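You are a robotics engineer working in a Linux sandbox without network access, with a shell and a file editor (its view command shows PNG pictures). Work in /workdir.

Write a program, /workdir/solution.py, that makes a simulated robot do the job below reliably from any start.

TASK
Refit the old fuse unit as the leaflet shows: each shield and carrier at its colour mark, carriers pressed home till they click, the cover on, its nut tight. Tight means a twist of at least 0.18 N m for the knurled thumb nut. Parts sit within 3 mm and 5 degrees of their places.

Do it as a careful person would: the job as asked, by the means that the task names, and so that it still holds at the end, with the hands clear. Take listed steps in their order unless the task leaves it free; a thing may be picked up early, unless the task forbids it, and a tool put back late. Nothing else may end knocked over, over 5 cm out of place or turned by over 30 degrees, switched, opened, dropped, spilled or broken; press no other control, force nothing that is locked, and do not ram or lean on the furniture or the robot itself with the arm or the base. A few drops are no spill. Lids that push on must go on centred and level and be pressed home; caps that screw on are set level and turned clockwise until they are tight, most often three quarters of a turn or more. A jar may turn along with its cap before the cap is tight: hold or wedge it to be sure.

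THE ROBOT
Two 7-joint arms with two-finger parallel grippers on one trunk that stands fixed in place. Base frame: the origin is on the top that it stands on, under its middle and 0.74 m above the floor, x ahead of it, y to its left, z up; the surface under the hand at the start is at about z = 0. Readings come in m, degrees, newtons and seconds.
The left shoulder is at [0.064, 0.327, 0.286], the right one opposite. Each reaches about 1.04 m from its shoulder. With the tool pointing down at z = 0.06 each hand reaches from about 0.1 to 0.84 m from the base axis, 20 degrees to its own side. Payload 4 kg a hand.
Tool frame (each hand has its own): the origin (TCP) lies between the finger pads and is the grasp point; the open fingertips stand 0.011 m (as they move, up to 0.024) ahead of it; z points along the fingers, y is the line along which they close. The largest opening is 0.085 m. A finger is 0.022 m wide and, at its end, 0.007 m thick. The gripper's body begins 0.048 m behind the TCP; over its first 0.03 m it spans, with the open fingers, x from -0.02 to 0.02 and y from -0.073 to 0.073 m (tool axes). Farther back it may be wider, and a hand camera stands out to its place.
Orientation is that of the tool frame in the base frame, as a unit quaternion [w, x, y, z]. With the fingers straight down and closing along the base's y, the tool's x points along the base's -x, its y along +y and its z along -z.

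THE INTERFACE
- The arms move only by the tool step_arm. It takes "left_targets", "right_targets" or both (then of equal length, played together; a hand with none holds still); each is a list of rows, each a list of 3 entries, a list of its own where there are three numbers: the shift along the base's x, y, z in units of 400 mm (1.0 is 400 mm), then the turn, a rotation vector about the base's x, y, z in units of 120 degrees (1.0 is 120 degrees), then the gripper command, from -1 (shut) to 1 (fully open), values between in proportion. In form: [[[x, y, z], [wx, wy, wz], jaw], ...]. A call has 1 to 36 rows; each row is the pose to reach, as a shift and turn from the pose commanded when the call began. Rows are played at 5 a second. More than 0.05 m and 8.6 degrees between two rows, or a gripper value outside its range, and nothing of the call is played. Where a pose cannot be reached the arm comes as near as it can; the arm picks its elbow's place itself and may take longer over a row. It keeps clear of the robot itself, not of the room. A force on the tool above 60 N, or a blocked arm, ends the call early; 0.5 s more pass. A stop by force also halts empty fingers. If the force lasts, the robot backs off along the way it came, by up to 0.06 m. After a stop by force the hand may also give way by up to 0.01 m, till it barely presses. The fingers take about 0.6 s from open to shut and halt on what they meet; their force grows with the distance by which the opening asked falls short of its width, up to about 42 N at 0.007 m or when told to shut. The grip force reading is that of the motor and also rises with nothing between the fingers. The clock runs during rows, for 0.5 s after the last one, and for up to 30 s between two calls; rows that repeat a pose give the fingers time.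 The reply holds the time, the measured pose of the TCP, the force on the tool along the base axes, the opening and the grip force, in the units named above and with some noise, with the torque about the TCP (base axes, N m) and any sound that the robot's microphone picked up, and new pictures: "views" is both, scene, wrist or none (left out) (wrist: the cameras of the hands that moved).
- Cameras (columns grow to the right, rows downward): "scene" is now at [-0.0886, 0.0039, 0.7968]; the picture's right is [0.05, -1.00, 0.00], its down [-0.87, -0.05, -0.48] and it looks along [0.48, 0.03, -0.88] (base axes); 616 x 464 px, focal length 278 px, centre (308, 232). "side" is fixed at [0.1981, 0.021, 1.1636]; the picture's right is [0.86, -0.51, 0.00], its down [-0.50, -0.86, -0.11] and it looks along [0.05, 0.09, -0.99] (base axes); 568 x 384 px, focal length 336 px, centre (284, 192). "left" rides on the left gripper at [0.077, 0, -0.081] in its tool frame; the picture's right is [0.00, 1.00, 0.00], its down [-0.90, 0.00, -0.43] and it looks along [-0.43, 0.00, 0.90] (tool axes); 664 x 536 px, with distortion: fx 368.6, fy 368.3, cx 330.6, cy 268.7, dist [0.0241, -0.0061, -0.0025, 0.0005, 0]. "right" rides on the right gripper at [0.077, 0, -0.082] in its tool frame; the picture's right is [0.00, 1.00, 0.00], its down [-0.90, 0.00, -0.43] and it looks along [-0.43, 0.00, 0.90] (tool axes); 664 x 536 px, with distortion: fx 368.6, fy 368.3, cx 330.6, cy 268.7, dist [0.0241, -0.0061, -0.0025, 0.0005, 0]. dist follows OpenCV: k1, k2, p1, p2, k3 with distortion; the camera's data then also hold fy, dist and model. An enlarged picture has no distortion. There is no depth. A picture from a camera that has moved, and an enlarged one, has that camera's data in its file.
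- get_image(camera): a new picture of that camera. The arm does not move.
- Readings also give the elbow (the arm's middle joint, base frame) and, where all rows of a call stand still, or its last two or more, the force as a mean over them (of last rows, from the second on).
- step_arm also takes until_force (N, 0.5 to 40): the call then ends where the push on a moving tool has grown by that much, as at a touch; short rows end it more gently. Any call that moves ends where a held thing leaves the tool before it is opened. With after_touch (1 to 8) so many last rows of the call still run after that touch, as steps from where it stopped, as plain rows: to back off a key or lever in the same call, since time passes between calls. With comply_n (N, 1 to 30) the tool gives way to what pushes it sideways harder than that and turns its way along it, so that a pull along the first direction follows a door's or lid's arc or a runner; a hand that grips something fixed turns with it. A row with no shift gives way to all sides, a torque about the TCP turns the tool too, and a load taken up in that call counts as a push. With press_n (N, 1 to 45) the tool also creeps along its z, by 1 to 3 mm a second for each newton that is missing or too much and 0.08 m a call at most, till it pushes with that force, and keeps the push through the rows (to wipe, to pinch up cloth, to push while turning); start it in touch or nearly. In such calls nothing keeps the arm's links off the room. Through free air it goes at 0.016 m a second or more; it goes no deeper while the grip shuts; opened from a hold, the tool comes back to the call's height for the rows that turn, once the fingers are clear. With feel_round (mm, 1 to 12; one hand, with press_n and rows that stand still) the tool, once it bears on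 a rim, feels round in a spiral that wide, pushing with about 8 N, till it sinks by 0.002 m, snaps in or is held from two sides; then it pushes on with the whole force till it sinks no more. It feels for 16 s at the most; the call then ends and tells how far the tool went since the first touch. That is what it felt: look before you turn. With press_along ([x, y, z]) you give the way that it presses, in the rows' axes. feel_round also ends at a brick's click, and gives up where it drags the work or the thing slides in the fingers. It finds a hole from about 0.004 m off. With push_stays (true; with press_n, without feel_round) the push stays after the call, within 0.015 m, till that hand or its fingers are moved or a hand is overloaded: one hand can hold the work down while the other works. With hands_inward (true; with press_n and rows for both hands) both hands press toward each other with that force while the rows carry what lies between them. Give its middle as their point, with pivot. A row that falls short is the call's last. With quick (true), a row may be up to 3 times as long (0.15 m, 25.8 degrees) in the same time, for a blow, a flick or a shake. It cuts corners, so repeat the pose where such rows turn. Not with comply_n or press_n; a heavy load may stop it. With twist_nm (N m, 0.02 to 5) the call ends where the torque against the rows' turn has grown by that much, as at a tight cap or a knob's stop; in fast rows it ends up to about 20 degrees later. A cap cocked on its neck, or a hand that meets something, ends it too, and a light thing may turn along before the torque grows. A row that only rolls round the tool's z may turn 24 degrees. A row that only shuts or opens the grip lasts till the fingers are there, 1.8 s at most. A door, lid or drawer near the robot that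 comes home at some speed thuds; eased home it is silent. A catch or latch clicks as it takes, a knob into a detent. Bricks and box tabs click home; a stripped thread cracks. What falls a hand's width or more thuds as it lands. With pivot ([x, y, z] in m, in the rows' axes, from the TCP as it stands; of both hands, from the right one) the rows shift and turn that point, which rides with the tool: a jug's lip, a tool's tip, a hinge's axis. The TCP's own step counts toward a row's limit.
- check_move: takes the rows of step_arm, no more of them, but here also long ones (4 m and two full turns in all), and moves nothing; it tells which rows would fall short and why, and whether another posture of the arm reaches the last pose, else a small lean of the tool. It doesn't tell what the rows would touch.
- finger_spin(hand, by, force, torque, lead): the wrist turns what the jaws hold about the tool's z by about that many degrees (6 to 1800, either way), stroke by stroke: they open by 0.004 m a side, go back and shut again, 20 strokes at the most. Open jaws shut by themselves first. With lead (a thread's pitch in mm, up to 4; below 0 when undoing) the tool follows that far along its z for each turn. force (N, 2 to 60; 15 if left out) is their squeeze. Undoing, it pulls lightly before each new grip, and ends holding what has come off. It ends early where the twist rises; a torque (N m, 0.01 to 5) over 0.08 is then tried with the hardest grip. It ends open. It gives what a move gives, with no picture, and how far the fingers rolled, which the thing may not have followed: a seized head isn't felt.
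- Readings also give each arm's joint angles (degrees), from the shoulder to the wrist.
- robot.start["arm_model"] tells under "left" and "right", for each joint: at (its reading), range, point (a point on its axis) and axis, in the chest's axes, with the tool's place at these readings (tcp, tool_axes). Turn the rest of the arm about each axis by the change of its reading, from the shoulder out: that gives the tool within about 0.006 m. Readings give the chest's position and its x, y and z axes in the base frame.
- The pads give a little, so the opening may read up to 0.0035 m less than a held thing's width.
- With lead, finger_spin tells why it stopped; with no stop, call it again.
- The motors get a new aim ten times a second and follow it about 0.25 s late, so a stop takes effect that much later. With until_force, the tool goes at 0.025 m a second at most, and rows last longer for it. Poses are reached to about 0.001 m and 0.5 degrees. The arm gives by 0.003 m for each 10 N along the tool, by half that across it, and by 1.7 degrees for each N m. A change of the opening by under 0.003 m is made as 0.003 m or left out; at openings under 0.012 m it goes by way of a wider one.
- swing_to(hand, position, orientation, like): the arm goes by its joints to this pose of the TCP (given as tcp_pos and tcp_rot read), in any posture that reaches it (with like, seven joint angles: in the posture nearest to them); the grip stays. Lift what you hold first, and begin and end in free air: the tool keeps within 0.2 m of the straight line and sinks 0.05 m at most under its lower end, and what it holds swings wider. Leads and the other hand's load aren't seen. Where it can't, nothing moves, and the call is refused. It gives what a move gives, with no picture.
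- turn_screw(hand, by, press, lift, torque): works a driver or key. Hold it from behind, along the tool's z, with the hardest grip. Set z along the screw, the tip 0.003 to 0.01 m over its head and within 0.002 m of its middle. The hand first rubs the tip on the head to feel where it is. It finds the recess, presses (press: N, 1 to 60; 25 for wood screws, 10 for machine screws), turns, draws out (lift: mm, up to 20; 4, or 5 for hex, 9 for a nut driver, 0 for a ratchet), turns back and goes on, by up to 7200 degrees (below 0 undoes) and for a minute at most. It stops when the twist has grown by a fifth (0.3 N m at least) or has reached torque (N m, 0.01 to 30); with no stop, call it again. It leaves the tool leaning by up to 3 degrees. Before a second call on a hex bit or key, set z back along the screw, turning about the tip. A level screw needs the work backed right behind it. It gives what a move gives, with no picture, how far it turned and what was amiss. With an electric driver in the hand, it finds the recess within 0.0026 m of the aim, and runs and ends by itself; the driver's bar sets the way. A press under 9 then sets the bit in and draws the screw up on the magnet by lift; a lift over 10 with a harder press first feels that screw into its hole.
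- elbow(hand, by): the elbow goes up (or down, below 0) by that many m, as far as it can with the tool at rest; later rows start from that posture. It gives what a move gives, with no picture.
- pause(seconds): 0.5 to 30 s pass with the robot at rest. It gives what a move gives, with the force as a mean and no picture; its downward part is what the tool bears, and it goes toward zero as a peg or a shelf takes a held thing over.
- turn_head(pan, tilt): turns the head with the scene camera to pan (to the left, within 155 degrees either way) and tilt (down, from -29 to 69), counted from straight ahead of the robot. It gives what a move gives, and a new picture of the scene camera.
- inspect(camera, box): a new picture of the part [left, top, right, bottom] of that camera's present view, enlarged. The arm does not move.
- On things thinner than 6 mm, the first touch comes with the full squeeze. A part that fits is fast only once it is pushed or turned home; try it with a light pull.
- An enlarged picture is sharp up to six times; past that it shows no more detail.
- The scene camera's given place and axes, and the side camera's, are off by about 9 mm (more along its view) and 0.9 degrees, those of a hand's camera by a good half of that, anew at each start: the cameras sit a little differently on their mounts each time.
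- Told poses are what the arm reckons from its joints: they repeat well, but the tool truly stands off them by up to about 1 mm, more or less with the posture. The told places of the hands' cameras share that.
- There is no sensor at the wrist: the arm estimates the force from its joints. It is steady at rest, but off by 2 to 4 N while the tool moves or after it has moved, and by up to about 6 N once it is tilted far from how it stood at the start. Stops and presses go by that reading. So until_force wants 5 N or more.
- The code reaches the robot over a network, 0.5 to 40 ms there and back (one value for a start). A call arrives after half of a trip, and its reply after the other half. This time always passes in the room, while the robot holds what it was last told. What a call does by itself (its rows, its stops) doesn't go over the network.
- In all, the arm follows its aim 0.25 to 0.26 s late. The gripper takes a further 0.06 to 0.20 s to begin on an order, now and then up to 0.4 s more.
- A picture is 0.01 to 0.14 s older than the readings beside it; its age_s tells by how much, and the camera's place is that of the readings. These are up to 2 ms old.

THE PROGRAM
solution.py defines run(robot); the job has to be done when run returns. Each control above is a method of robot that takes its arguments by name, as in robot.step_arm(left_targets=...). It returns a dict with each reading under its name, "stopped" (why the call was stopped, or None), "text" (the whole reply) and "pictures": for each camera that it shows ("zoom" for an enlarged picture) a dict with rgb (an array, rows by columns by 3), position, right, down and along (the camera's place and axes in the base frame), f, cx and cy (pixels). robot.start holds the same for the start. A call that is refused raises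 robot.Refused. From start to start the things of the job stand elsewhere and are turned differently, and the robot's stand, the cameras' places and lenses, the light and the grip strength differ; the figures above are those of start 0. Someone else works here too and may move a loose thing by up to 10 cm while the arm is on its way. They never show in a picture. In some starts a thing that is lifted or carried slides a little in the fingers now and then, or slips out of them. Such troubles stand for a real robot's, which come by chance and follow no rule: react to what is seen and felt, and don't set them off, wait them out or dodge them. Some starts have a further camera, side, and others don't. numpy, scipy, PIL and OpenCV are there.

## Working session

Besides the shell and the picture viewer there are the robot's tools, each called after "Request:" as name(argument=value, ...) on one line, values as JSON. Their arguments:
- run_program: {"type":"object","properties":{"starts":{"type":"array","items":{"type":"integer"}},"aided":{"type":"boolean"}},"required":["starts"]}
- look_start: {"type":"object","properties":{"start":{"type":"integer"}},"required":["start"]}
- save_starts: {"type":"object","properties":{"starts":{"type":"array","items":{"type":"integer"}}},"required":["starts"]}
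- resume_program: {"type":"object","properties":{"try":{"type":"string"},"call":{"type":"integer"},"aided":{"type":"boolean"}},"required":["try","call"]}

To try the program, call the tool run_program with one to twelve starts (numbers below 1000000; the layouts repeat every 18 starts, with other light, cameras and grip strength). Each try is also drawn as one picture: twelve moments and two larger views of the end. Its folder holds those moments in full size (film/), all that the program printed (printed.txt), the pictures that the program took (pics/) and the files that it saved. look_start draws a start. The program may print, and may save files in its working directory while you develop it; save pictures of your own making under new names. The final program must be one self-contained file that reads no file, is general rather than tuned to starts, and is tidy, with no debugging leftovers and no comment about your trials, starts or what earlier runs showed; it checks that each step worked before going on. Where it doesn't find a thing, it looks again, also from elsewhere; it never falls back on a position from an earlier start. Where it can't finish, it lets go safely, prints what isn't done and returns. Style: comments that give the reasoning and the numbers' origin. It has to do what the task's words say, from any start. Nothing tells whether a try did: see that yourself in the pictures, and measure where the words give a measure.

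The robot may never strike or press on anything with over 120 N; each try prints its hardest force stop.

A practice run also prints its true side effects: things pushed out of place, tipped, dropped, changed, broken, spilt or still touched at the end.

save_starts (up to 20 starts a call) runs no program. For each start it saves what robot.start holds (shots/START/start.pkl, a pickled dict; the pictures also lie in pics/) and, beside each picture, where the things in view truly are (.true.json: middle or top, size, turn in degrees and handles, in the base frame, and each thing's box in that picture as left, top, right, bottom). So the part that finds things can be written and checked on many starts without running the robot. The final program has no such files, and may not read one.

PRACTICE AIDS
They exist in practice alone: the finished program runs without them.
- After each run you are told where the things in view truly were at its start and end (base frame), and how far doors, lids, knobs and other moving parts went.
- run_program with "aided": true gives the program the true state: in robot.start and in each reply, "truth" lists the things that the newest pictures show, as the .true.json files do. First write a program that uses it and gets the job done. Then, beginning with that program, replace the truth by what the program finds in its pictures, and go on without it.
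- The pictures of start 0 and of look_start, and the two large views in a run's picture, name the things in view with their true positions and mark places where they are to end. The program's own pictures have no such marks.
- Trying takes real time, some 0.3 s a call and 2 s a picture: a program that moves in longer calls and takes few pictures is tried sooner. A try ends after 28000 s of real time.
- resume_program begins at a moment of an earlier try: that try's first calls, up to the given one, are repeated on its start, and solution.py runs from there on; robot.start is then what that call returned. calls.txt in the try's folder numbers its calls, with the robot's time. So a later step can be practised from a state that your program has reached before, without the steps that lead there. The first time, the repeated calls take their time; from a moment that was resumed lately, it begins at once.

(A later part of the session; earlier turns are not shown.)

```bash
cd /workdir && cat src/h_scout.py src/i_job.py; cat dev.py snap.py build.py
```

```text
# ---------------------------------------------------------------------------- looking round

HEAD_TILT = 62       # degrees; this shows the table from the mast's foot to the leaflet
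ZOOM = 3             # gives the head camera about a pixel to the millimetre
PARTS = [*itertools.product((SHIELD, CARRIER), MARK_TINTS), (COVER, ""), (NUT, "")]


class Scout:
    """Moves the arms through free air, and looks round with the head and both hands."""

    def __init__(self, robot):
        self.robot = robot
        self.arms = [Arm(robot, side) for side in ("left", "right")]
        self.bench = Bench(self.arms)
        self.planner = Planner(self.bench)
        self.head_correction = None

    def go(self, arm, goal):
        """Take an arm to a posture by a clear way."""
        if np.abs(arm.posture - goal).max() < 3 * DEG:
            return
        solids = self.bench.obstacles(arm, self.planner.other(arm).posture, but=arm.load) + [CLUTTER]
        route = arm.route(arm.posture, goal, arm.balls(), solids)
        if route is None:
            raise Setback(f"no clear way for the {arm.side} arm")
        for posture in route:
            arm.swing(posture)

    def park(self, arms):
        for arm in arms:
            self.go(arm, self.planner.parked[arm])

    def travel(self, arm, postures):
        """Take an arm to the nearest of these postures, with the other arm out of its way."""
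        postures = np.atleast_2d(postures)
        self.park([self.planner.other(arm)])
        self.go(arm, postures[np.argmin(effort(arm.posture, postures))])

    def head_view(self):
        return View(self.robot.get_image(camera="scene")["pictures"]["scene"], self.head_correction)

    def zoom(self, corner, opposite):
        window = np.rint([*corner, *opposite]).astype(int).tolist()
        return View(self.robot.inspect(camera="scene", box=window)["pictures"]["zoom"], self.head_correction)

    def outline(self):
        """Find the unit, the table and the leaflet roughly, in the head camera's whole picture."""
        bench = self.bench
        for pan in (0, 15, -15):
            self.robot.turn_head(pan=pan, tilt=HEAD_TILT)
            view = self.head_view()
            bench.unit = sight_unit(view)
            if bench.unit is not None:
                bench.outline_table(view)
                bench.leaflet = sight_leaflet(view, bench.cleaned(view))
                if bench.leaflet is not None:
                    return view
        raise Setback("the unit or its leaflet is not in view")

    def calibrate_hand(self, arm):
        """Look at the unit from three sides to find where a hand's camera truly sits. Gives the views."""
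        bench, sightings = self.bench, []
        # Views from opposite sides tell an offset of the camera from one of the unit, views from
        # different heights tell it from a lean, and views of both ends give the camera's roll.
        stations = [self.planner.viewpoint(arm, carried(bench.unit, (along, 0, 0)), distance, yaw * DEG)
                    for along, distance, yaw in ((-0.08, 0.19, 90), (0, 0.29, 0), (0.08, 0.19, -90), (0, 0.29, 180))]
        stations = [postures for postures in stations if len(postures)]
        while stations and len(sightings) < 3:
            nearest = np.argmin([effort(arm.posture, postures).min() for postures in stations])
            try:
                self.travel(arm, stations.pop(nearest))
                view = arm.look()
                sightings.append((view, locate_unit(view, bench.unit)))
            except Setback as reason:
                print(f"Looking from elsewhere: {reason}")
        if len(sightings) < 2:
            raise Setback(f"the {arm.side} camera cannot be calibrated")
        arm.correction, bench.unit = calibrate(sightings, bench.unit)
        for view, _ in sightings:
            view.pose = view.told @ arm.correction
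        return [view for view, _ in sightings]

    def prepare(self):
        """Calibrate the three cameras on the unit and find the parts. Gives the ways' colours."""
        bench = self.bench
        self.park(self.arms)
        whole = self.outline()
        pixels = whole.pixels(CASE.at(bench.unit).corners)
        close = self.zoom(np.maximum(pixels.min(0) - 10, 0), np.minimum(pixels.max(0) + 10, whole.size))
        seen = locate_unit(close, bench.unit)
        views = [view for arm in self.arms for view in self.calibrate_hand(arm)]
        # The hands have now told where the unit truly is; all that the head saw is off alike.
        error = bench.unit @ inverse(seen)
        self.head_correction = inverse(whole.told) @ error @ whole.told
        whole.pose = error @ whole.told
        bench.outline_table(whole)
        bench.leaflet = error @ bench.leaflet
        self.search(PARTS)
        return bench.read_marks(views)

    def survey(self):
        """Go over the table with the head camera, in overlapping enlarged tiles."""
        bench = self.bench
        self.park(self.arms)
        whole = self.head_view()
        bench.bare[:] = False
        bench.study(whole, small=False)
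        size = np.array(whole.size)
        tile = size / ZOOM
        pixels = np.clip(whole.pixels(bench.cells[bench.table & bench.within_reach()]), 0, size)
        first, last = pixels.min(0), np.maximum(pixels.max(0) - tile, pixels.min(0))
        # They overlap by a fifth, so that a part on a border is whole in one of them.
        counts = 1 + np.ceil((last - first) / (0.8 * tile)).astype(int)
        for corner in itertools.product(*map(np.linspace, first, last, counts)):
            bench.study(self.zoom(corner, np.minimum(corner + tile, size)))

    def peek(self, target):
        """Look at a place with whichever hand gets a clear view of it soonest."""
        fixtures, options = self.bench.fixtures(), []
        for arm, yaw, lean in itertools.product(self.arms, range(0, 360, 45), (0, -25, 25)):
            postures = self.planner.viewpoint(arm, target, 0.33, yaw * DEG, lean * DEG)
            if len(postures):
                eye = (arm.chain.forward(postures[0])[0][0] @ arm.mount)[:3, 3]
                around = target + 0.05 * np.column_stack([circle(8), np.zeros(8)])
                hidden = np.any([solid.hides(eye, around) for solid in fixtures], 0).mean()
                cost = self.planner.delay(arm, postures).min() + 12 * hidden + abs(lean) / 15
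                options.append((cost, arm, postures))
        if options:
            _, arm, postures = min(options, key=lambda option: option[0])
            self.travel(arm, postures)
            self.bench.study(arm.look())

    def search(self, wanted):
        """Survey the table; then, while any of these parts is missing, peek where the head can't see."""
        self.survey()
        unseen = self.bench.unseen()
        for _ in range(12):
            unseen &= self.bench.unseen()
            if all(self.bench.known(*part) for part in wanted) or not unseen.any():
                return
            # The most promising place has much unseen table round it, and lies before the robot, near the unit.
            spans = np.linalg.norm(self.bench.cells - self.bench.unit[:3, 3], axis=2)
            likely = np.exp(-(spans / 0.55) ** 4 - ((self.bench.cells[..., 0] - 0.3) / 0.3) ** 6)
            promise = cv2.GaussianBlur(unseen * likely, (0, 0), 4) * unseen
            target = self.bench.cells.reshape(-1, 3)[np.argmax(promise)]
            unseen &= np.linalg.norm(self.bench.cells - target, axis=2) > 0.06
            try:
                self.peek(target)
            except Setback as reason:
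                print(f"Looking from elsewhere: {reason}")

    def find(self, kind, colour, near=None):
        """A part's best sighting. If there is none, look near where it was, then everywhere."""
        if near is not None and not self.bench.known(kind, colour):
            self.peek(near)
        if not self.bench.known(kind, colour):
            self.search([(kind, colour)])
        if not self.bench.known(kind, colour):
            raise Setback(f"the {colour} {kind.name} is nowhere to be seen")
        return self.bench.known(kind, colour)


# ---------------------------------------------------------------------------- the job

TOUCH = 8            # newtons; ends a guarded move, and is well over the force reading's 2 to 4 N of error
# How far over its seat a part may be when it has found its way in. Where it has missed, a
# shield stands 4 mm high, a carrier 18, the cover 10 and the nut 8. A carrier that has found
# its slots bears 6 mm high until it is pressed, and the nut has 5.4 mm of thread to go.
ENTERED = {SHIELD: 1.8 * MM, CARRIER: 10 * MM, COVER: 2.5 * MM, NUT: 6.9 * MM}
THREAD_PITCH = 0.8   # millimetres
TIGHTENING = 0.25    # N m; the job asks for 0.18


class Job(Scout):
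    """Takes the parts, one by one, to their seats."""

    def seat(self, kind, colour):
        way = WAYS[self.colours.index(colour)] * MM if colour else 0
        return self.bench.unit @ frame((way, 0, kind.seat_height))

    def approach(self, kind, colour):
        """Bring a hand over a part, and see it there with that hand. Gives the part and its move."""
        seat = self.seat(kind, colour)
        thing = self.find(kind, colour)
        move = self.planner.next_move(thing, seat)
        for _ in range(4):
            arm, before = move.arm, thing
            self.travel(arm, move.pick)
            # The part may have been moved in the meantime, so only what is seen now counts.
            self.bench.forget(before)
            seen = self.bench.study(arm.look())
            thing = self.find(kind, colour, near=before.place)
            move = self.planner.next_move(thing, seat)
            if thing in seen and move.arm is arm and np.linalg.norm(thing.place - before.place) < 25 * MM:
                self.travel(arm, move.pick)
                return thing, move
        raise Setback(f"the {thing} is not seen in the same place twice")

    def take(self, thing, move):
        """Come down round a part, grip it and lift it."""
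        arm, tool = move.arm, thing.pose @ inverse(move.grip.pose)
        arm.set_fingers(move.opening)
        arm.line(raised(tool, RISE))
        arm.line(tool, until_force=TOUCH)
        if apart(arm.pose, tool)[0] > 2.5 * MM:
            raise Setback(f"the fingers met something by the {thing}")
        arm.set_fingers(0)
        if abs(arm.opening - move.grip.width) > 3 * MM:
            raise Setback(f"the fingers did not close on the {thing}")
        self.bench.forget(thing)
        arm.load, arm.grip = thing, replace(move.grip, pose=move.grip.pose)
        arm.shift(RISE * UP)

    def measure_load(self, arm, view):
        """Find how the load now sits in the fingers; it may have slid along the pads."""
        held = fit_load(view, arm.load.kind, arm.pose, arm.grip.pose, arm.opening)
        if held is None:
            raise Setback(f"the {arm.load} cannot be made out in the fingers")
        arm.grip.pose = held

    def lower(self, arm, goal):
        """Lower the load until it bears or is 1 mm past its goal. Gives how high over the goal it is."""
        tool = goal @ inverse(arm.grip.pose)
        # The arm sticks and slips by some tenths of a millimetre; a halt on the way takes that out.
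        arm.line(raised(tool, 25 * MM), until_force=TOUCH)
        if arm.pose[2, 3] - tool[2, 3] < 27 * MM:
            arm.line(raised(tool, -1 * MM), until_force=TOUCH, stride=5 * MM)
        return arm.pose[2, 3] - tool[2, 3]

    def let_go(self, arm):
        thing = arm.load
        thing.pose, arm.load = arm.pose @ arm.grip.pose, None
        self.bench.things.append(thing)
        arm.set_fingers(arm.grip.width + 8 * MM)
        arm.shift(RISE * UP)

    def stand_down(self, arm, goal):
        """Stand the load on a free spot."""
        self.measure_load(arm, arm.look())
        if self.lower(arm, goal) > 4 * MM:
            raise Setback(f"the spot for the {arm.load} is not free")
        self.let_go(arm)

    def enter(self, arm, goal):
        """Bring the load into its seat, by sight and then by feel. Gives the seat as it was seen."""
        kind = arm.load.kind
        for _ in range(3):
            view = arm.look()
            self.measure_load(arm, view)
            unit = self.bench.unit if kind in (COVER, NUT) else self.bench.measure_unit(view)
            seat = unit @ inverse(self.bench.unit) @ goal
            gap = self.lower(arm, seat)
            if ENTERED[kind] < gap < 22 * MM:
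                arm.rows(np.zeros((6, 6)), press_n=TOUCH, feel_round=3)
                gap = (arm.pose @ arm.grip.pose)[2, 3] - seat[2, 3]
            if gap < ENTERED[kind]:
                return seat
            arm.shift((RISE - gap) * UP)
        raise Setback(f"the {arm.load} does not go in")

    def press_home(self, arm):
        """Press a carrier until it clicks. Push fits take up to 45 N."""
        for force in (30, 45, 45):
            arm.rows(np.zeros((10, 6)), press_n=force)
            if arm.reply.get("heard"):
                return
        raise Setback(f"the {arm.load} does not click")

    def screw_down(self, arm):
        """Spin the nut down its thread and tighten it."""
        nut, arm.load = arm.load, None
        for _ in range(5):
            arm.call(self.robot.finger_spin, hand=arm.side, by=1080, torque=TIGHTENING, lead=THREAD_PITCH)
            if "rose to the torque" in arm.reply["text"]:
                break
        else:
            raise Setback("the nut does not come tight")
        arm.set_fingers(0)
        arm.shift((0, 0, 0), (0, 0, -20 * DEG))
        arm.load = nut

    def advance(self, kind, colour):
        """Move a part on by one step: to its seat if it can go there, else to a free spot."""
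        thing, move = self.approach(kind, colour)
        arm = move.arm
        self.take(thing, move)
        self.travel(arm, move.drop)
        if not move.final:
            self.stand_down(arm, move.goal)
            return
        seat = self.enter(arm, move.goal)
        if kind is CARRIER:
            self.press_home(arm)
        if kind is NUT:
            self.screw_down(arm)
        self.let_go(arm)
        self.check(arm, thing, seat)

    def check(self, arm, thing, seat):
        """Make sure by sight that a part stayed in its seat when the hand left it."""
        pose, share = fit_thing(arm.look(), thing.kind, seat, spread_of((2, 2, 0.3), (0.3, 0.3, 2)), self.bench.screens())
        distance, angle = apart(pose, seat)
        if share < 0.4 or distance > 2 * MM or angle > 3 * DEG:
            raise Setback(f"the {thing} is not in its seat")
        thing.pose, thing.seated = pose, True

    def recover(self):
        """After a setback: get the hands empty, open and off the table."""
        for arm in self.arms:
            if arm.load and arm.opening < arm.grip.width - 5 * MM:
                arm.load = None
            if arm.load:
                arm.shift(-0.2 * UP, until_force=TOUCH)
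                self.let_go(arm)
            lowest = (balls_at(arm.balls(), arm.pose[None])[0] @ [0, 0, 1, -1]).min()
            if lowest < 0.11:
                arm.set_fingers(max(arm.opening, 0.03) + 8 * MM)
                arm.shift((0.11 - lowest) * UP)

    def fitted(self, kind, colour):
        return any((thing.kind, thing.colour, thing.seated) == (kind, colour, True) for thing in self.bench.things)

    def fit_all(self, kind):
        """Fit all parts of a kind. A part that gives trouble waits until the others have had their turn."""
        setbacks = {colour: 0 for each, colour in PARTS if each is kind}
        steps = 0
        while left := [colour for colour in setbacks if not self.fitted(kind, colour)]:
            colour = min(left, key=setbacks.get)
            steps += 1
            if setbacks[colour] > 3 or steps > 40:
                raise Setback(f"gave up on the {colour} {kind.name}")
            try:
                self.advance(kind, colour)
            except Setback as reason:
                print(f"Trying again: {reason}")
                setbacks[colour] += 1
                self.recover()

    def do(self):
        self.colours = self.prepare()
        self.work()

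    def work(self):
        for kind in (SHIELD, CARRIER, COVER, NUT):
            self.fit_all(kind)


def run(robot):
    job = Job(robot)
    try:
        job.do()
    except Setback as reason:
        print(f"Stopped: {reason}")
    left = [f"{colour} {kind.name}".strip() for kind, colour in PARTS if not job.fitted(kind, colour)]
    print("Not done: " + ", ".join(left) if left else "The fuse unit is refitted.")
# ---- dev only: logging
np.set_printoptions(precision=1,suppress=True,linewidth=220)
_S=dict(n=0,calls=0,t=0,truth=None)
def _save(tag,bench,view=None,**kw):
    _S['n']+=1
    _pk.dump(dict(tag=tag,bench=bench_d(bench),view=view and view_d(view),calls=_S['calls'],t=_S['t'],truth=_S['truth'],**kw),open(f"s{_S['n']:03d}_{tag}.pkl",'wb'))
    return f"[s{_S['n']} c{_S['calls']} t{_S['t']:.0f}]"
def _wrap(cls,name):
    def deco(f):
        old=getattr(cls,name); setattr(cls,name,lambda *a,**k: f(old,*a,**k))
    return deco
class _Robot:
    def __init__(s,r): s.r=r; s.start=r.start; s.Refused=r.Refused
    def __getattr__(s,n):
        def f(**k):
            _S['calls']+=1; rep=getattr(s.r,n)(**k); _S['t']=rep.get('time_s',_S['t'])
            if rep.get('truth'): _S['truth']=rep['truth']
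            if rep.get('heard'): print('   heard',rep['heard'],n,'c',_S['calls'])
            if rep.get('stopped'): print('   stopped:',rep['stopped'],n,'c',_S['calls'])
            return rep
        return f
def _lie(t):
    z=t.pose[2,:3]; i=np.argmax(np.abs(z)); return 'SEF'[i] if i<2 or z[2]>0 else 'O'
def _short(t): return f"{t.colour[:3]}.{t.kind.name[:2]}{_lie(t)}({t.place[0]*1e3:.0f},{t.place[1]*1e3:.0f},{t.place[2]*1e3:.0f}|{t.match:.2f})"
@_wrap(Bench,'study')
def _(old,b,view,*a,**k):
    tag=_save('study',b,view,k=k); t0=_tm.process_time(); f=old(b,view,*a,**k)
    print(tag,'study',f'{_tm.process_time()-t0:.1f}s',' '.join(map(_short,f))); return f
_locate=locate_unit
def locate_unit(view,near):
    _save('locate',_S['bench'],view); return _locate(view,near)
@_wrap(Scout,'calibrate_hand')
def _(old,s,arm):
    v=old(s,arm); print('calib',arm.side,len(v),arm.correction[:3,3]*1e3,rotation_vector(arm.correction)/DEG*10,'unit',s.bench.unit[:3,3]*1e3,round(rotation_vector(s.bench.unit)[2]/DEG,2),'t',_S['t']); return v
@_wrap(Scout,'__init__')
def _(old,s,robot):
    old(s,robot); _S['bench']=s.bench; _S['scout']=s
    _pk.dump({k:(v if k!='pictures' else {c:{**p,'rgb':p['rgb'][:4,:4]} for c,p in v.items()}) for k,v in robot.start.items()},open('start.pkl','wb'))
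@_wrap(Scout,'peek')
def _(old,s,target):
    print('peek',target*1e3); return old(s,target)
_log=open('log.txt','w',buffering=1); _print=print
def print(*a):
    _print(*a,file=_log)
    if isinstance(a[0],str) and a[0].split(' ')[0] in ('Trying','Stopped:','Not','The','Looking'): _print(f"t{_S['t']:.0f} c{_S['calls']}",*a)
def _d6(P): return f"{P[:3,3]*1e3} {rotation_vector(P)/DEG}"
@_wrap(Job,'advance')
def _(old,j,kind,colour):
    print(_save('advance',j.bench,colours=j.colours,head=j.head_correction),'=== advance',colour,kind.name); return old(j,kind,colour)
@_wrap(Planner,'next_move')
def _(old,p,thing,seat,*a,**k):
    t0=_tm.process_time()
    try: m=old(p,thing,seat,*a,**k)
    except Setback: print(_save('noplan',p.bench,thing=_thing_d(thing),seat=seat),'NO PLAN',_short(thing),f'{_tm.process_time()-t0:.0f}s'); raise
    print('   plan',_short(thing),m.arm.side,'FINAL' if m.final else f'stage {m.goal[:3,3]*1e3}',f'lean {m.grip.lean/DEG:.0f} w{m.grip.width*1e3:.0f} o{m.opening*1e3:.0f} {_tm.process_time()-t0:.1f}s'); return m
@_wrap(Job,'measure_load')
def _(old,j,arm,view):
    tag=_save('load',j.bench,view); g=arm.grip.pose.copy(); r=old(j,arm,view)
    print(tag,'  load',arm.load,'shift',(arm.grip.pose[:3,3]-g[:3,3])*1e3,rotation_vector(arm.grip.pose@inverse(g))/DEG,'share',r and round(r,2),'w',arm.opening); return r
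@_wrap(Bench,'measure_unit')
def _(old,b,view):
    P=old(b,view); print('   unit',_d6(inverse(b.unit)@P)); return P
@_wrap(Job,'lower')
def _(old,j,arm,goal):
    g=old(j,arm,goal); print('   lower gap',round(g*1e3,1),'off',_d6(inverse(goal)@arm.pose@arm.grip.pose),'F',arm.force,'t',_S['t']); return g
@_wrap(Job,'let_go')
def _(old,j,arm):
    print('   let go',arm.side,(inverse(j.bench.unit)@arm.pose@arm.grip.pose)[:3,3]*1e3,'F',arm.force); return old(j,arm)
@_wrap(Job,'check')
def _(old,j,arm,thing,seat):
    look=arm.look
    def l(): v=look(); print(_save('check',j.bench,v,thing=_thing_d(thing),seat=seat),'  check'); return v
    arm.look=l
    try: old(j,arm,thing,seat); print('   seated',_d6(inverse(seat)@thing.pose))
    finally: del arm.look
@_wrap(Arm,'call')
def _(old,arm,control,**k):
    old(arm,control,**k)
    if 'press_n' in k or 'by' in k: print('   call',{a:b for a,b in k.items() if 'targets' not in a},arm.pose[:3,3]*1e3,arm.force,[l[:90] for l in arm.reply['text'].split('\n') if not l.startswith(('left_','right_','time_s','chest','head','left joints','right joints','truth'))])
_run=run
def run(robot):
    import traceback
    t0=_tm.time()
    try: _run(_Robot(robot))
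    except Exception: _print(traceback.format_exc()[-900:])
    _print('real',round(_tm.time()-t0),'cpu',round(_tm.process_time()))
# ---- dev only: snapshots of the program's state
import pickle as _pk, time as _tm
_KINDS={k.name:k for k in (SHIELD,CARRIER,COVER,NUT,HOLDER)}
def _thing_d(t): return (t.kind.name,t.colour,t.pose.copy(),t.match,t.grain,t.seated)
def _thing_o(d): return Thing(_KINDS[d[0]],*d[1:])
def bench_d(b):
    return dict(unit=b.unit,leaflet=b.leaflet,things=[_thing_d(t) for t in b.things],table=np.packbits(b.table),bare=np.packbits(b.bare),
      arms=[dict(pose=a.pose,posture=a.posture,opening=a.opening,asked_opening=a.asked_opening,correction=a.correction,mount=a.mount,
                 load=a.load and _thing_d(a.load),grip=a.grip and dict(a.grip.__dict__),extra={k:getattr(a,k) for k in ('unit',) if hasattr(a,k)}) for a in b.arms])
def bench_o(b,d):
    b.unit,b.leaflet,b.things=d['unit'],d['leaflet'],[_thing_o(t) for t in d['things']]
    for k in ('table','bare'): setattr(b,k,np.unpackbits(d[k])[:b.bare.size].reshape(b.bare.shape)>0)
    for a,x in zip(b.arms,d['arms']):
        a.__dict__.update({k:v for k,v in x.items() if k not in('load','grip','extra')}); a.__dict__.update(x['extra'])
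        a.load=x['load'] and _thing_o(x['load']); a.grip=x['grip'] and Grip(**x['grip'])
def view_d(v): return dict(png=cv2.imencode('.png',np.clip(np.rint(v.image),0,255).astype(np.uint8),[cv2.IMWRITE_PNG_COMPRESSION,1])[1],told=v.told,pose=v.pose,lens=v.lens)
def view_o(d):
    v=View.__new__(View); v.image=cv2.imdecode(d['png'],1).astype(np.float32); v.told,v.pose,v.lens=d['told'],d['pose'],d['lens']; v.size=v.image.shape[1::-1]; return v
import glob,sys
# usage: build.py [dev.py]  -> solution.py (modules, then optional dev overrides)
src=''.join(open(f).read() for f in sorted(glob.glob('/workdir/src/*.py')))
open('/workdir/prog.py','w').write(src)
open('/workdir/solution.py','w').write(src+''.join('\n\n'+open(f).read() for f in sys.argv[1:]))
```

```bash
cd /workdir && ls runs && cat runs/011_start0/log.txt | cut -c1-260 | head -150
```

```text
002_start0
003_start0
004_start0
005_start0
006_start0
007_start0
008_start0
010_start0
010_start5
010_start7
011_start0
011_start3
calib left 3 [-0.7 -2.8 -0. ] [ 1.4 -0.5 -1. ] unit [294.6  74.8  42. ] -89.89 t 41.6
calib right 3 [-1.2 -0.6  2.8] [-0.2 -1.5  1.5] unit [295.2  74.8  42. ] -90.03 t 69.5
[s8 c31 t78] study 0.1s .hoF(381,-266,11|0.73) .coF(508,413,21|0.80)
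[s9 c32 t78] study 0.6s .coF(508,412,20|0.88) red.shF(326,443,6|0.94) gre.shF(371,304,6|1.00) blu.shF(222,324,6|1.00) whi.shF(136,266,6|0.65) yel.shF(288,314,6|1.00)
[s10 c33 t78] study 0.6s red.shF(326,443,6|0.94) gre.shF(372,304,6|0.67) blu.shF(222,324,6|1.00) whi.shF(136,266,6|0.80) yel.shF(288,314,6|0.98)
[s11 c34 t78] study 1.5s .hoF(380,-268,11|0.45) .coF(507,413,19|0.62) gre.shF(371,304,6|1.00) blu.shF(222,324,6|1.00) whi.shF(136,266,6|0.66) whi.shS(417,-261,35|0.36) yel.shF(288,314,6|0.98) yel.caF(417,-212,35|0.75)
[s12 c35 t78] study 0.7s .hoF(380,-268,11|0.32) red.caS(105,-60,11|0.78) gre.shF(372,304,6|0.67) blu.shF(222,324,6|1.00) whi.shF(136,266,6|0.79) gre.caS(128,-191,11|0.78) yel.shF(288,314,6|0.97)
[s13 c36 t78] study 1.1s .hoF(380,-267,10|0.83) gre.caF(339,-269,34|0.72) blu.caF(423,-318,34|0.70) whi.caF(421,-265,34|0.78) yel.caF(418,-212,34|0.73)
[s14 c37 t78] study 0.4s .hoF(380,-267,10|0.58) red.caS(105,-59,11|0.84) gre.caF(340,-270,34|0.78) gre.caS(128,-191,11|0.74)
peek [140. 470.   0.]
[s15 c40 t87] study 1.0s red.shF(325,443,6|0.76) blu.shF(221,324,6|1.00) gre.shF(184,496,6|0.80) whi.shF(135,265,6|0.38) yel.shF(287,313,6|0.94)
peek [ 140. -420.    0.]
[s16 c43 t93] study 0.2s .nuF(196,-420,8|0.72)
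[s17 c43 t93] === advance white shield
   plan whi.shF(136,266,6|0.79) right stage [140. 140.   6.] lean 40 w52 o66 0.3s
Trying again: refused: it found no way there; nothing moved
[s18 c46 t99] === advance grey shield
   plan gre.shF(184,496,6|0.80) left stage [340. 580.   6.] lean 10 w52 o74 0.4s
[s19 c50 t114] study 0.4s blu.shF(222,324,6|0.53) gre.shF(186,497,6|0.69)
   plan gre.shF(186,497,6|0.69) left stage [300. 580.   6.] lean 10 w52 o74 0.4s
[s20 c60 t128]   load grey shield shift [-1.   0.2  1.2] [ 0.1 -0.7 -0.1] share 0.85 w 0.052
   lower gap -1.4 off [-0.2  0.2 -1.4] [ 0.1  0.1 -0.2] F [ 1.2 -1.7  0.1] t 132.4
   let go left [-505.2    4.3  -37.4] F [ 1.2 -1.7  0.1]
[s21 c64 t135] === advance grey shield
   plan gre.shF(300,580,5|0.69) left FINAL lean 0 w52 o74 0.1s
[s22 c67 t137] study 0.2s red.shF(326,444,6|0.79) gre.shF(299,580,6|0.67)
   plan gre.shF(299,580,6|0.67) left FINAL lean 0 w52 o74 0.1s
[s23 c77 t154]   load grey shield shift [-1.   0.3  0.8] [ 0.   2.3 -0. ] share 0.9 w 0.052
   unit [ 0.2 -0.4  0. ] [-0.1  0.1  0.1]
   lower gap -0.9 off [ 0.5 -0.1 -0.9] [ 0.  -0.1  0.1] F [ 1.4 -1.2  1.9] t 158.7
   let go left [66.8 -0.4  1. ] F [ 1.4 -1.2  1.9]
[s24 c82 t161]   check
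   seated [-0.5 -0.9 -0.2] [0.  0.2 0.1]
[s25 c82 t161] === advance red shield
   plan red.shF(326,444,6|0.79) left stage [300. 580.   6.] lean 0 w26 o48 0.2s
[s26 c85 t166] study 0.4s .coF(508,413,20|0.49) red.shF(326,444,6|0.97) gre.shF(371,305,6|0.87) yel.shF(288,314,6|0.92)
   plan red.shF(326,444,6|0.97) left FINAL lean 0 w52 o66 0.1s
[s27 c95 t186]   load red shield shift [-0.5  0.3  2.2] [ 0. -3. -0.] share 0.67 w 0.052
   unit [0.6 0.  0.5] [-0.1  0.   0.1]
   lower gap 0.0 off [-0.  -0.4  0. ] [-0.3  0.3  0.2] F [ 0.8 -1.5  2.6] t 191.1
   let go left [-65.4   0.3   2.5] F [ 0.8 -1.5  2.6]
[s28 c100 t194]   check
   seated [ 0.5  0.3 -0.4] [ 0.  -0.   0.5]
[s29 c100 t194] === advance green shield
   plan gre.shF(371,305,6|0.87) left FINAL lean 0 w52 o74 0.1s
[s30 c103 t198] study 0.3s gre.shF(371,304,6|0.95) blu.shF(221,323,6|0.99) yel.shF(287,313,6|0.86)
   plan gre.shF(371,304,6|0.95) left FINAL lean 0 w52 o74 0.1s
[s31 c112 t214]   load green shield shift [-0.4  0.3  1.1] [-0.   2.9  0.1] share 0.92 w 0.052
   unit [ 0.2 -0.6  0.2] [-0.  0.  0.]
   lower gap -0.7 off [-0.6 -0.6 -0.7] [-0.5  0.3  0. ] F [ 0.8 -1.8  0.1] t 218.3
   let go left [24.8  0.   1.4] F [ 0.8 -1.8  0.1]
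[s32 c117 t221]   check
   seated [ 0.5  0.3 -0.3] [-0.  -0.1  0.1]
[s33 c117 t221] === advance blue shield
   plan blu.shF(221,323,6|0.99) right FINAL lean 0 w52 o74 0.0s
[s34 c123 t239] study 0.3s blu.shF(221,324,6|0.96) whi.shF(136,266,6|0.61) yel.shF(288,314,6|0.96)
   plan blu.shF(221,324,6|0.96) right FINAL lean 0 w52 o74 0.0s
[s35 c132 t255]   load blue shield shift [-0.5  0.1  0.9] [-0.   1.1  0.1] share 0.85 w 0.052
   unit [-0.2  0.3  0.4] [-0.1 -0.   0.1]
   lower gap -0.3 off [-0.8 -0.1 -0.3] [0.1 0.2 0.1] F [1.5 1.1 0.4] t 259.6
   let go right [-25.    0.2   2.1] F [1.5 1.1 0.4]
[s36 c137 t262]   check
   seated [ 0.2  0.4 -0.4] [-0.  -0.1 -0.1]
[s37 c137 t262] === advance yellow shield
   plan yel.shF(288,314,6|0.96) right FINAL lean 0 w52 o74 0.1s
[s38 c140 t266] study 0.4s yel.shF(289,314,6|0.93)
   plan yel.shF(289,314,6|0.93) right FINAL lean 0 w52 o74 0.1s
Trying again: the fingers did not close on the yellow shield
[s39 c147 t278] === advance white shield
   plan whi.shF(136,266,6|0.61) right stage [140. 140.   6.] lean 40 w52 o66 0.2s
[s40 c151 t285] study 0.2s gre.shF(136,266,6|0.82)
peek [135.7 265.8   5.8]
[s41 c155 t291] study 0.3s whi.shF(136,265,6|0.75) yel.shF(382,295,6|0.91)
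[s42 c159 t301] study 0.1s .hoF(381,-266,10|0.74) .coF(509,414,19|0.80)
[s43 c160 t301] study 0.3s .coF(509,413,18|0.87) whi.shF(136,266,6|0.65) yel.shF(382,295,6|0.90)
[s44 c161 t301] study 0.4s whi.shF(136,266,6|0.81) yel.shF(382,295,6|0.45)
[s45 c162 t301] study 1.4s .hoF(380,-268,10|0.45) .coF(509,414,18|0.62) whi.shF(136,266,6|0.66) yel.caF(418,-212,34|0.74) yel.shF(382,295,6|0.92)
[s46 c163 t301] study 0.5s .hoF(380,-268,10|0.32) red.caS(105,-60,11|0.76) whi.shF(136,266,6|0.81) gre.caS(128,-191,11|0.78) yel.shF(382,295,6|0.45)
[s47 c164 t301] study 0.9s .hoF(380,-268,9|0.82) gre.caF(340,-270,34|0.72) blu.caF(424,-318,34|0.70) whi.caF(421,-265,34|0.82) yel.caF(418,-212,34|0.75)
[s48 c165 t301] study 0.3s .hoF(381,-268,9|0.58) red.caS(105,-59,11|0.84) gre.caF(340,-270,33|0.77) gre.caS(128,-191,11|0.75)
peek [140. 470.   0.]
[s49 c168 t309] study 0.3s 
peek [ 140. -420.    0.]
[s50 c171 t314] study 0.1s .nuF(196,-419,8|0.74)
peek [90. 10.  0.]
Looking from elsewhere: no clear way for the right arm
peek [480. 490.   0.]
[s51 c175 t322] study 0.2s .coF(507,411,19|0.84) yel.shF(382,294,6|0.88)
peek [ 470. -260.    0.]
[s52 c179 t328] study 0.5s .hoF(380,-268,9|0.65) gre.caF(339,-270,34|0.81) blu.caF(424,-319,34|0.69) whi.caF(421,-266,34|0.95) yel.caF(418,-213,34|0.89)
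peek [190. 690.   0.]
[s53 c183 t336] study 0.1s 
peek [ 170. -570.    0.]
[s54 c186 t342] study 0.1s .nuF(197,-419,7|0.66)
peek [660. 400.   0.]
[s55 c189 t348] study 0.1s .coF(506,412,20|0.77)
Trying again: the white shield is nowhere to be seen
[s56 c189 t348] === advance yellow shield
   plan yel.shF(382,294,6|0.88) left FINAL lean 0 w52 o74 0.1s
[s57 c192 t353] study 0.6s whi.caF(354,211,69|0.35) yel.shF(382,295,6|0.98)
   plan yel.shF(382,295,6|0.98) left FINAL lean 0 w52 o74 0.1s
[s58 c202 t368]   load yellow shield shift [-0.1  0.2  1.6] [ 0.  -0.2 -0. ] share 0.82 w 0.052
   unit [ 0.3 -0.8 -0. ] [-0.  -0.2  0.1]
   stopped: stopped in row 7 (left hand): the force on the tool changed by as much as was asked; the commanded pose now lies on the row's line, as far along as the tool got step_arm c 204
   lower gap 1.7 off [-0.2 -0.6  1.7] [-0.1 -0.2  0.1] F [ 1.  -0.5  1.2] t 373.0
   let go left [108.5   0.1   4. ] F [ 1.  -0.5  1.2]
[s59 c207 t376]   check
   seated [ 0.3  0.3 -0.1] [-0.   0.1 -0.1]
[s60 c207 t376] === advance white shield
[s61 c211 t384] study 0.1s .hoF(382,-267,9|0.74) .coF(508,414,20|0.80)
[s62 c212 t384] study 0.2s .coF(508,413,19|0.87) whi.shF(136,266,6|0.65)
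[s63 c213 t384] study 0.1s whi.shF(136,266,6|0.80)
[s64 c214 t384] study 1.3s .hoF(380,-268,9|0.45) .coF(508,413,19|0.62) whi.shF(136,266,6|0.66) yel.caF(418,-212,34|0.76)
[s65 c215 t384] study 0.3s .hoF(381,-268,9|0.32) red.caS(105,-60,11|0.75) whi.shF(136,266,6|0.79) gre.caS(128,-191,11|0.79)
[s66 c216 t384] study 0.9s .hoF(381,-268,9|0.82) gre.caF(340,-270,33|0.73) blu.caF(424,-318,33|0.72) whi.caF(421,-265,33|0.80) yel.caF(418,-212,33|0.73)
[s67 c217 t384] study 0.3s .hoF(381,-268,9|0.58) red.caS(105,-59,11|0.82) gre.caF(341,-270,33|0.78) gre.caS(128,-191,11|0.77)
peek [140. 470.   0.]
[s68 c220 t391] study 0.3s 
peek [ 140. -420.    0.]
[s69 c223 t396] study 0.2s .nuF(196,-419,7|0.67)
peek [90. 10.  0.]
Looking from elsewhere: no clear way for the right arm
peek [480. 490.   0.]
[s70 c227 t404] study 0.1s .coF(507,411,19|0.65)
peek [ 470. -270.    0.]
[s71 c230 t413] study 0.9s .hoF(379,-267,9|0.54) gre.caF(338,-270,33|0.83) blu.caF(422,-318,33|0.66) whi.caF(420,-265,33|0.82) yel.caF(417,-212,33|0.96)
peek [190. 680.   0.]
[s72 c233 t421] study 0.1s 
peek [ 160. -570.    0.]
[s73 c236 t425] study 0.1s .nuF(196,-420,7|0.69)
peek [650. 310.   0.]
[s74 c239 t431] study 0.1s .coF(506,412,20|0.72)
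peek [ 750. -170.    0.]
Trying again: the white shield is nowhere to be seen
[s75 c239 t431] === advance white shield
[s76 c242 t436] study 0.1s .hoF(382,-267,9|0.75) .coF(509,414,20|0.79)
[s77 c243 t436] study 0.2s .coF(508,413,19|0.87) whi.shF(136,266,6|0.64)
[s78 c244 t436] study 0.1s whi.shF(136,266,6|0.79)
[s79 c245 t436] study 1.0s .hoF(381,-268,9|0.45) .coF(508,413,19|0.63) whi.shF(136,266,6|0.66) whi.shS(418,-261,33|0.36) yel.caF(418,-212,33|0.75)
[s80 c246 t436] study 0.3s .hoF(381,-268,9|0.32) red.caS(105,-60,11|0.77) whi.shF(136,266,6|0.78) gre.caS(128,-191,11|0.78)
[s81 c247 t436] study 0.9s .hoF(381,-268,8|0.83) gre.caF(340,-270,33|0.75) blu.caF(424,-318,33|0.72) whi.caF(422,-266,33|0.83) yel.caF(419,-212,33|0.75)
[s82 c248 t436] study 0.3s .hoF(381,-268,8|0.58) red.caS(105,-59,11|0.82) gre.caF(341,-270,32|0.79) gre.caS(128,-191,11|0.75)
peek [140. 470.   0.]
[s83 c251 t443] study 0.3s 
peek [ 140. -420.    0.]
[s84 c254 t448] study 0.1s .nuF(196,-420,8|0.68)
peek [90. 10.  0.]
Looking from elsewhere: no clear way for the right arm
peek [480. 490.   0.]
[s85 c258 t455] study 0.1s .coF(507,411,20|0.84)
```

```bash
cd /workdir && cat t3.py plan_all.sh sv.py ev.py dv.py lv.py t9.py; ls runs/011_start0 | head -30; tail -30 runs/011_start0/calls.txt | cut -c1-300
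```

```text
from dv import *
class R:
    Refused=KeyError
UY={0:.0755,1:.1755,2:-.1245,3:.0755,4:.1755,5:-.2245,6:-.0245,7:-.1245,8:.1755,9:.2755,10:-.1245,11:-.2245,12:-.1245,13:-.1245,14:.1755,15:-.2245,16:-.0245,17:.0755}
def setup(s):
    r=R(); r.start=shot(s); arms=[Arm(r,h) for h in ('left','right')]; b=Bench(arms)
    b.unit=yawed(-90*DEG,(.2955,UY[s%18],.042)); T=truth(s if s%18!=7 else 25)
    b.table=(b.cells[...,0]>-.08)&(b.cells[...,0]<.72)&(np.abs(b.cells[...,1]-UY[s%18])<.75); b.bare=b.table.copy()
    for t in T:
        n=t['name']; y=t['yaw']*DEG
        if 'leaf' in n: b.leaflet=yawed(y+90*DEG,(*t['centre'][:2],0))@frame((-.0965,0,0)); continue
        k={'fuse shield':SHIELD,'fuse carrier':CARRIER,'fuse cover':COVER,'carrier holder':HOLDER}.get(n,NUT)
        P=yawed(y,t['centre'])
        if k is CARRIER: P=(P@ON_SIDE if t['tilt']>45 else P)@frame((0,0,.009))
        if k is COVER: P[2,3]=.0215
        b.things.append(Thing(k,'',P,1))
    return b,Planner(b)
if __name__=='__main__':
  for s in map(int,sys.argv[1:]):
    b,p=setup(s); out=[]; TT=0
    for a in b.arms: a.posture=p.parked[a]; a.pose=a.chain.forward(a.posture)[0][0]
    for k in (SHIELD,CARRIER,COVER,NUT):
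        for i,t in enumerate([t for t in b.things if t.kind is k]):
            seat=b.unit@frame((WAYS[i]*MM if k in (SHIELD,CARRIER) else 0,0,k.seat_height)); o=k.name[:2]+':'
            for n in range(4):
                t0=time.time()
                try: m=p.next_move(t,seat)
                except Setback as e: o+=' FAIL%s'%t.place[:2]; break
                a=m.arm; tool=t.pose@inverse(m.grip.pose); lean=round(math.acos(min(1,-tool[2,2]))/DEG)
                ot=p.other(a); ot.posture=p.parked[ot]; ot.pose=ot.chain.forward(ot.posture)[0][0]
                r1=a.route(a.posture,m.pick,hand_balls(.085),p.obstacles(a)) or []; r2=a.route(m.pick,m.drop,hand_balls(m.grip.width,placed(k.solids,m.grip.pose)),p.obstacles(a,t)) or []
                for q in r1+r2: TT+=np.abs(q-a.posture).max()/DEG/20+1; a.posture=q
                a.posture=m.drop; a.pose=a.chain.forward(a.posture)[0][0]
                o+=a.side[0].upper()+('' if m.final else f'(lean{lean} w{m.grip.width*1000:.0f} to{m.goal[0,3]:.2f},{m.goal[1,3]:.2f})')+('' if 0<len(r1)<3 and 0<len(r2)<3 else f'[via{len(r1)}{len(r2)}]')+(f'<o{(m.opening-m.grip.width)*1000:.0f}>' if m.opening-m.grip.width<.02 and k is not COVER else '')+(f'{{{time.time()-t0:.0f}s}}' if time.time()-t0>4 else '')
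                t.pose=m.goal
                if m.final: t.seated=True; break
            out.append(o)
    print(s,round(TT),' '.join(out),flush=True)
(timeout 550 python3 t3.py 0 1 2 3 4 5 6 7 8 > v/p1.txt 2>&1 & sleep 1; timeout 550 python3 t3.py 9 10 11 12 13 14 15 16 17 > v/p2.txt 2>&1; wait); cat v/p1.txt v/p2.txt | sed 's/sh://g; s/ca://g; s/lean/l/g; s/ to0\./ ./g; s/ w48//g' | cut -c1-420
# offline: load snapshots
from dv import *
exec(open('/workdir/snap.py').read())
import os
class R: Refused=KeyError
def scout_of(run):
    r=R(); r.start=load(f'{run}/start.pkl'); return Scout(r)
def rundir(n,s): return f'/workdir/runs/{int(n):03d}_start{s}'
def snap(run,i,sc=None):
    d=load(glob.glob(f'{run}/s{int(i):03d}_*.pkl')[0]); sc=sc or scout_of(run); bench_o(sc.bench,d['bench']); return sc,(d['view'] and view_o(d['view'])),d
def lie(t):
    z=t.pose[2,:3]; i=np.argmax(np.abs(z)); return 'SEF'[i] if i<2 or z[2]>0 else 'O'
def short(t): return f"{t.colour[:1]+t.colour[-1:]}.{t.kind.name[:2]}{lie(t)}({t.place[0]*1e3:.0f},{t.place[1]*1e3:.0f},{t.place[2]*1e3:.0f}|{t.match:.2f})"
def wire(im,v,solids,col=(255,0,255),k=1):
    for s in solids:
        c=s.corners; n=len(c)//2
        if (((c-v.eye)@v.pose[:3,2])<0.01).any(): continue
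        p=np.rint(((v.pixels(c)+.5)*k-.5)*8).astype(int)
        for i in range(n):
            for a,b in ((i,(i+1)%n),(n+i,n+(i+1)%n))+(((i,n+i),) if n==4 else ()): cv2.line(im,tuple(map(int,p[a])),tuple(map(int,p[b])),col,1,cv2.LINE_AA,3)
def show(sc,v,things):
    im=bgr(v)
    for t in things: wire(im,v,t.solids())
    return im
if __name__=='__main__':
    run=rundir(sys.argv[1],sys.argv[2]); ims=[]
    for i in sys.argv[3:]:
        sc,v,d=snap(run,i); c=sc.bench.cleaned(v); f=sc.bench.study(v,**d.get('k',{})); print(i,' '.join(map(short,f))); ims+=[show(sc,v,f),cls(c)]
    sheet(ims,4 if len(ims)>2 else 2,sc=0.7 if len(ims)>2 else 1)
# replay the study snapshots of runs in order, carrying the bench along
from sv import *
def replay(run,verbose=False):
    sc=scout_of(run); things=None; T={}
    for f in sorted(glob.glob(f'{run}/s*_study.pkl')):
        i=int(os.path.basename(f)[1:4]); _,v,d=snap(run,i,sc)
        if things is not None: sc.bench.things=things
        t0=time.time(); fd=sc.bench.study(v,**d.get('k',{})); things=sc.bench.things
        if verbose: print(i,f'{time.time()-t0:.1f}s',' '.join(map(short,fd)))
    print(run[-11:],'missing',[c+k.name for k,c in PARTS if not sc.bench.known(k,c)],'n',len(things),' '.join(short(t) for t in things if t.match<0.6 or t is not sc.bench.known(t.kind,t.colour)))
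if __name__=='__main__':
    for s in sys.argv[2:]: replay(rundir(sys.argv[1],s),len(sys.argv)==3)
# offline helpers
import pickle,json,glob,numpy as np,cv2,subprocess,time,sys
subprocess.run(['python3','-c',"import glob;open('/workdir/prog.py','w').write(''.join(open(f).read() for f in sorted(glob.glob('/workdir/src/*.py'))))"])
from prog import *
np.set_printoptions(precision=2,suppress=True,linewidth=200)
def load(p): return pickle.load(open(p,'rb'))
def shot(s): return load(f'/workdir/shots/{s}/start.pkl')
PAL=np.array([(0,0,0),(90,140,140),(50,80,80),(255,255,255),(255,200,255),(230,150,70),(90,50,20),(255,0,0),(255,255,0),(0,200,0),(0,0,255)],np.uint8)
def bgr(v): return np.clip(v.image,0,255).astype(np.uint8)[:,:,::-1].copy()
def cls(c): return PAL[c][:,:,::-1].copy()
def sheet(ims,cols,out='v/a.png',sc=1):
    H=max(i.shape[0] for i in ims); W=max(i.shape[1] for i in ims)
    T=np.zeros((H*((len(ims)+cols-1)//cols),W*cols,3),np.uint8)
    for k,i in enumerate(ims): T[k//cols*H:k//cols*H+i.shape[0],k%cols*W:k%cols*W+i.shape[1]]=i
    if sc!=1: T=cv2.resize(T,None,fx=sc,fy=sc,interpolation=cv2.INTER_AREA if sc<1 else cv2.INTER_CUBIC)
    cv2.imwrite(out,T)
def truth(s):
    th={}
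    for f in sorted(glob.glob(f'/workdir/shots/{s%18}/pics/*.true.json')+glob.glob(f'/workdir/shots/{s%18+18}/pics/*.true.json')):
        for t in json.load(open(f))['things']: th.setdefault((t['name'],tuple(np.round(t['centre'],3))),t)
    return list(th.values())
def truth(s):
    th={}
    for f in sorted(glob.glob(f'/workdir/shots/{s}/pics/*.true.json')):
        for t in json.load(open(f))['things']: th.setdefault((t['name'],tuple(np.round(t['centre'],3))),t)
    return list(th.values())
# show in-hand fits
from sv import *
ims=[]
for a in sys.argv[1:]:
    n,s,i=a.split(':'); run=rundir(n,s); r=R(); r.start=load(f'{run}/start.pkl'); j=Job(r); _,v,d=snap(run,i,j); arm=[a for a in j.arms if a.load][0]
    g=arm.grip.pose.copy(); sh=j.measure_load(arm,v); print(a,arm.load,(arm.grip.pose[:3,3]-g[:3,3])*1e3,rotation_vector(arm.grip.pose@inverse(g))/DEG,sh)
    k=3; im=cv2.resize(bgr(v),None,fx=k,fy=k,interpolation=cv2.INTER_CUBIC); P=arm.pose@arm.grip.pose; kind=arm.load.kind
    pts,ac,fo,pl=find_edges(v,kind.edges,P,3,placed(finger_solids(arm.opening),arm.pose,.5*MM)+placed(kind.cores,P))
    px=v.pixels(carried(P,pts)); q=px+ac*(fo-(px*ac).sum(1))[:,None]
    for p,f,w in zip(px,q,pl):
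        cv2.circle(im,tuple(np.rint((p+.5)*k-.5).astype(int).tolist()),1,(255,0,255),-1)
        if w>.2: cv2.circle(im,tuple(np.rint((f+.5)*k-.5).astype(int).tolist()),1,(0,255,255),-1)
    ims.append(im[270*k:440*k,225*k:435*k] if kind is not COVER else cv2.resize(im,(630,510),interpolation=cv2.INTER_AREA))
sheet(ims,3)
from sv import *
rows=[]
for run in sorted(glob.glob('runs/01[01]*')):
    s=int(run.split('start')[1]); T=truth(s+18 if s==7 else s); ref=[]
    for n in ('fuse shield','fuse carrier'):
        L=[t for t in json.load(open(glob.glob(f'shots/{s}/pics/*scene.true.json')[0]))['things'] if t['name']==n]
    W={0:[(.135,.265),(.421,-.265)],3:[(.079,.229),(.417,-.231)],5:[(.132,-.032),(.475,-.552)],7:[(.118,.076),(.363,-.459)]}[s]
    G={0:[(.186,.497),(.135,-.195)],3:[(.163,.384),(.176,-.401)],5:[(.079,.092),(.264,-.611)],7:[(.343,.241),(.199,-.611)]}[s]
    for f in sorted(glob.glob(f'{run}/s*_study.pkl'))[:45]:
        i=int(os.path.basename(f)[1:4]); sc,v,d=snap(run,i)
        for t in sc.bench.study(v,**d['k']):
            if t.colour in('white','grey'):
                c='W' if np.linalg.norm(np.array(W)-t.place[:2],axis=1).min()<.02 else 'G' if np.linalg.norm(np.array(G)-t.place[:2],axis=1).min()<.02 else '?'
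                solid=t.solids()[0]; cs=solid.grown(-2*MM).corners; top=np.zeros(v.size[::-1],np.uint8); fill(top,v.hull(cs[np.argsort(cs[:,2])[4:]]),1)
                tb=v.silhouette([solid.grown(45*MM)])&v.table
                m=top>0; L=v.tints[...,2]; hi=m&(L>=np.percentile(L[m],50))
                rows.append((c,round(float(shade_of(v,t)),2),np.median(v.tints[hi],0),run[-1],i,short(t),'head' if v.eye[2]>.7 else '',round(float(v.image[hi].mean()))))
for c in 'WG?':
    R_=sorted([r for r in rows if r[0]==c],key=lambda r:r[1]); print(c,len(R_))
    for r in (R_[:7]+R_[-2:] if c=='W' else R_[:2]+R_[-7:] if c=='G' else R_[:14]): print(*r)
calls.txt
film
film.png
log.txt
pics
printed.txt
s001_locate.pkl
s002_locate.pkl
s003_locate.pkl
s004_locate.pkl
s005_locate.pkl
s006_locate.pkl
s007_locate.pkl
s008_study.pkl
s009_study.pkl
s010_study.pkl
s011_study.pkl
s012_study.pkl
s013_study.pkl
s014_study.pkl
s015_study.pkl
s016_study.pkl
s017_advance.pkl
s018_advance.pkl
s019_study.pkl
s020_load.pkl
s021_advance.pkl
s022_study.pkl
s023_load.pkl
s024_check.pkl
240 435.8 s swing_to
241 435.8 s get_image
242 435.9 s inspect
243 436.1 s inspect
244 436.3 s inspect
245 437.4 s inspect
246 437.8 s inspect
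247 438.8 s inspect
248 440.1 s swing_to
249 442.6 s swing_to
250 442.6 s get_image
251 445.6 s swing_to
252 447.5 s swing_to
253 447.5 s get_image
254 448.7 s swing_to
255 451.8 s swing_to
256 455.4 s swing_to
257 455.4 s get_image
258 458.9 s swing_to
259 461.2 s swing_to
260 461.2 s get_image
261 464.7 s swing_to
262 468.3 s swing_to
263 468.3 s get_image
264 471.9 s swing_to
265 473.9 s swing_to
266 473.9 s get_image
267 476.2 s swing_to
268 480.2 s swing_to
269 480.2 s get_image
```

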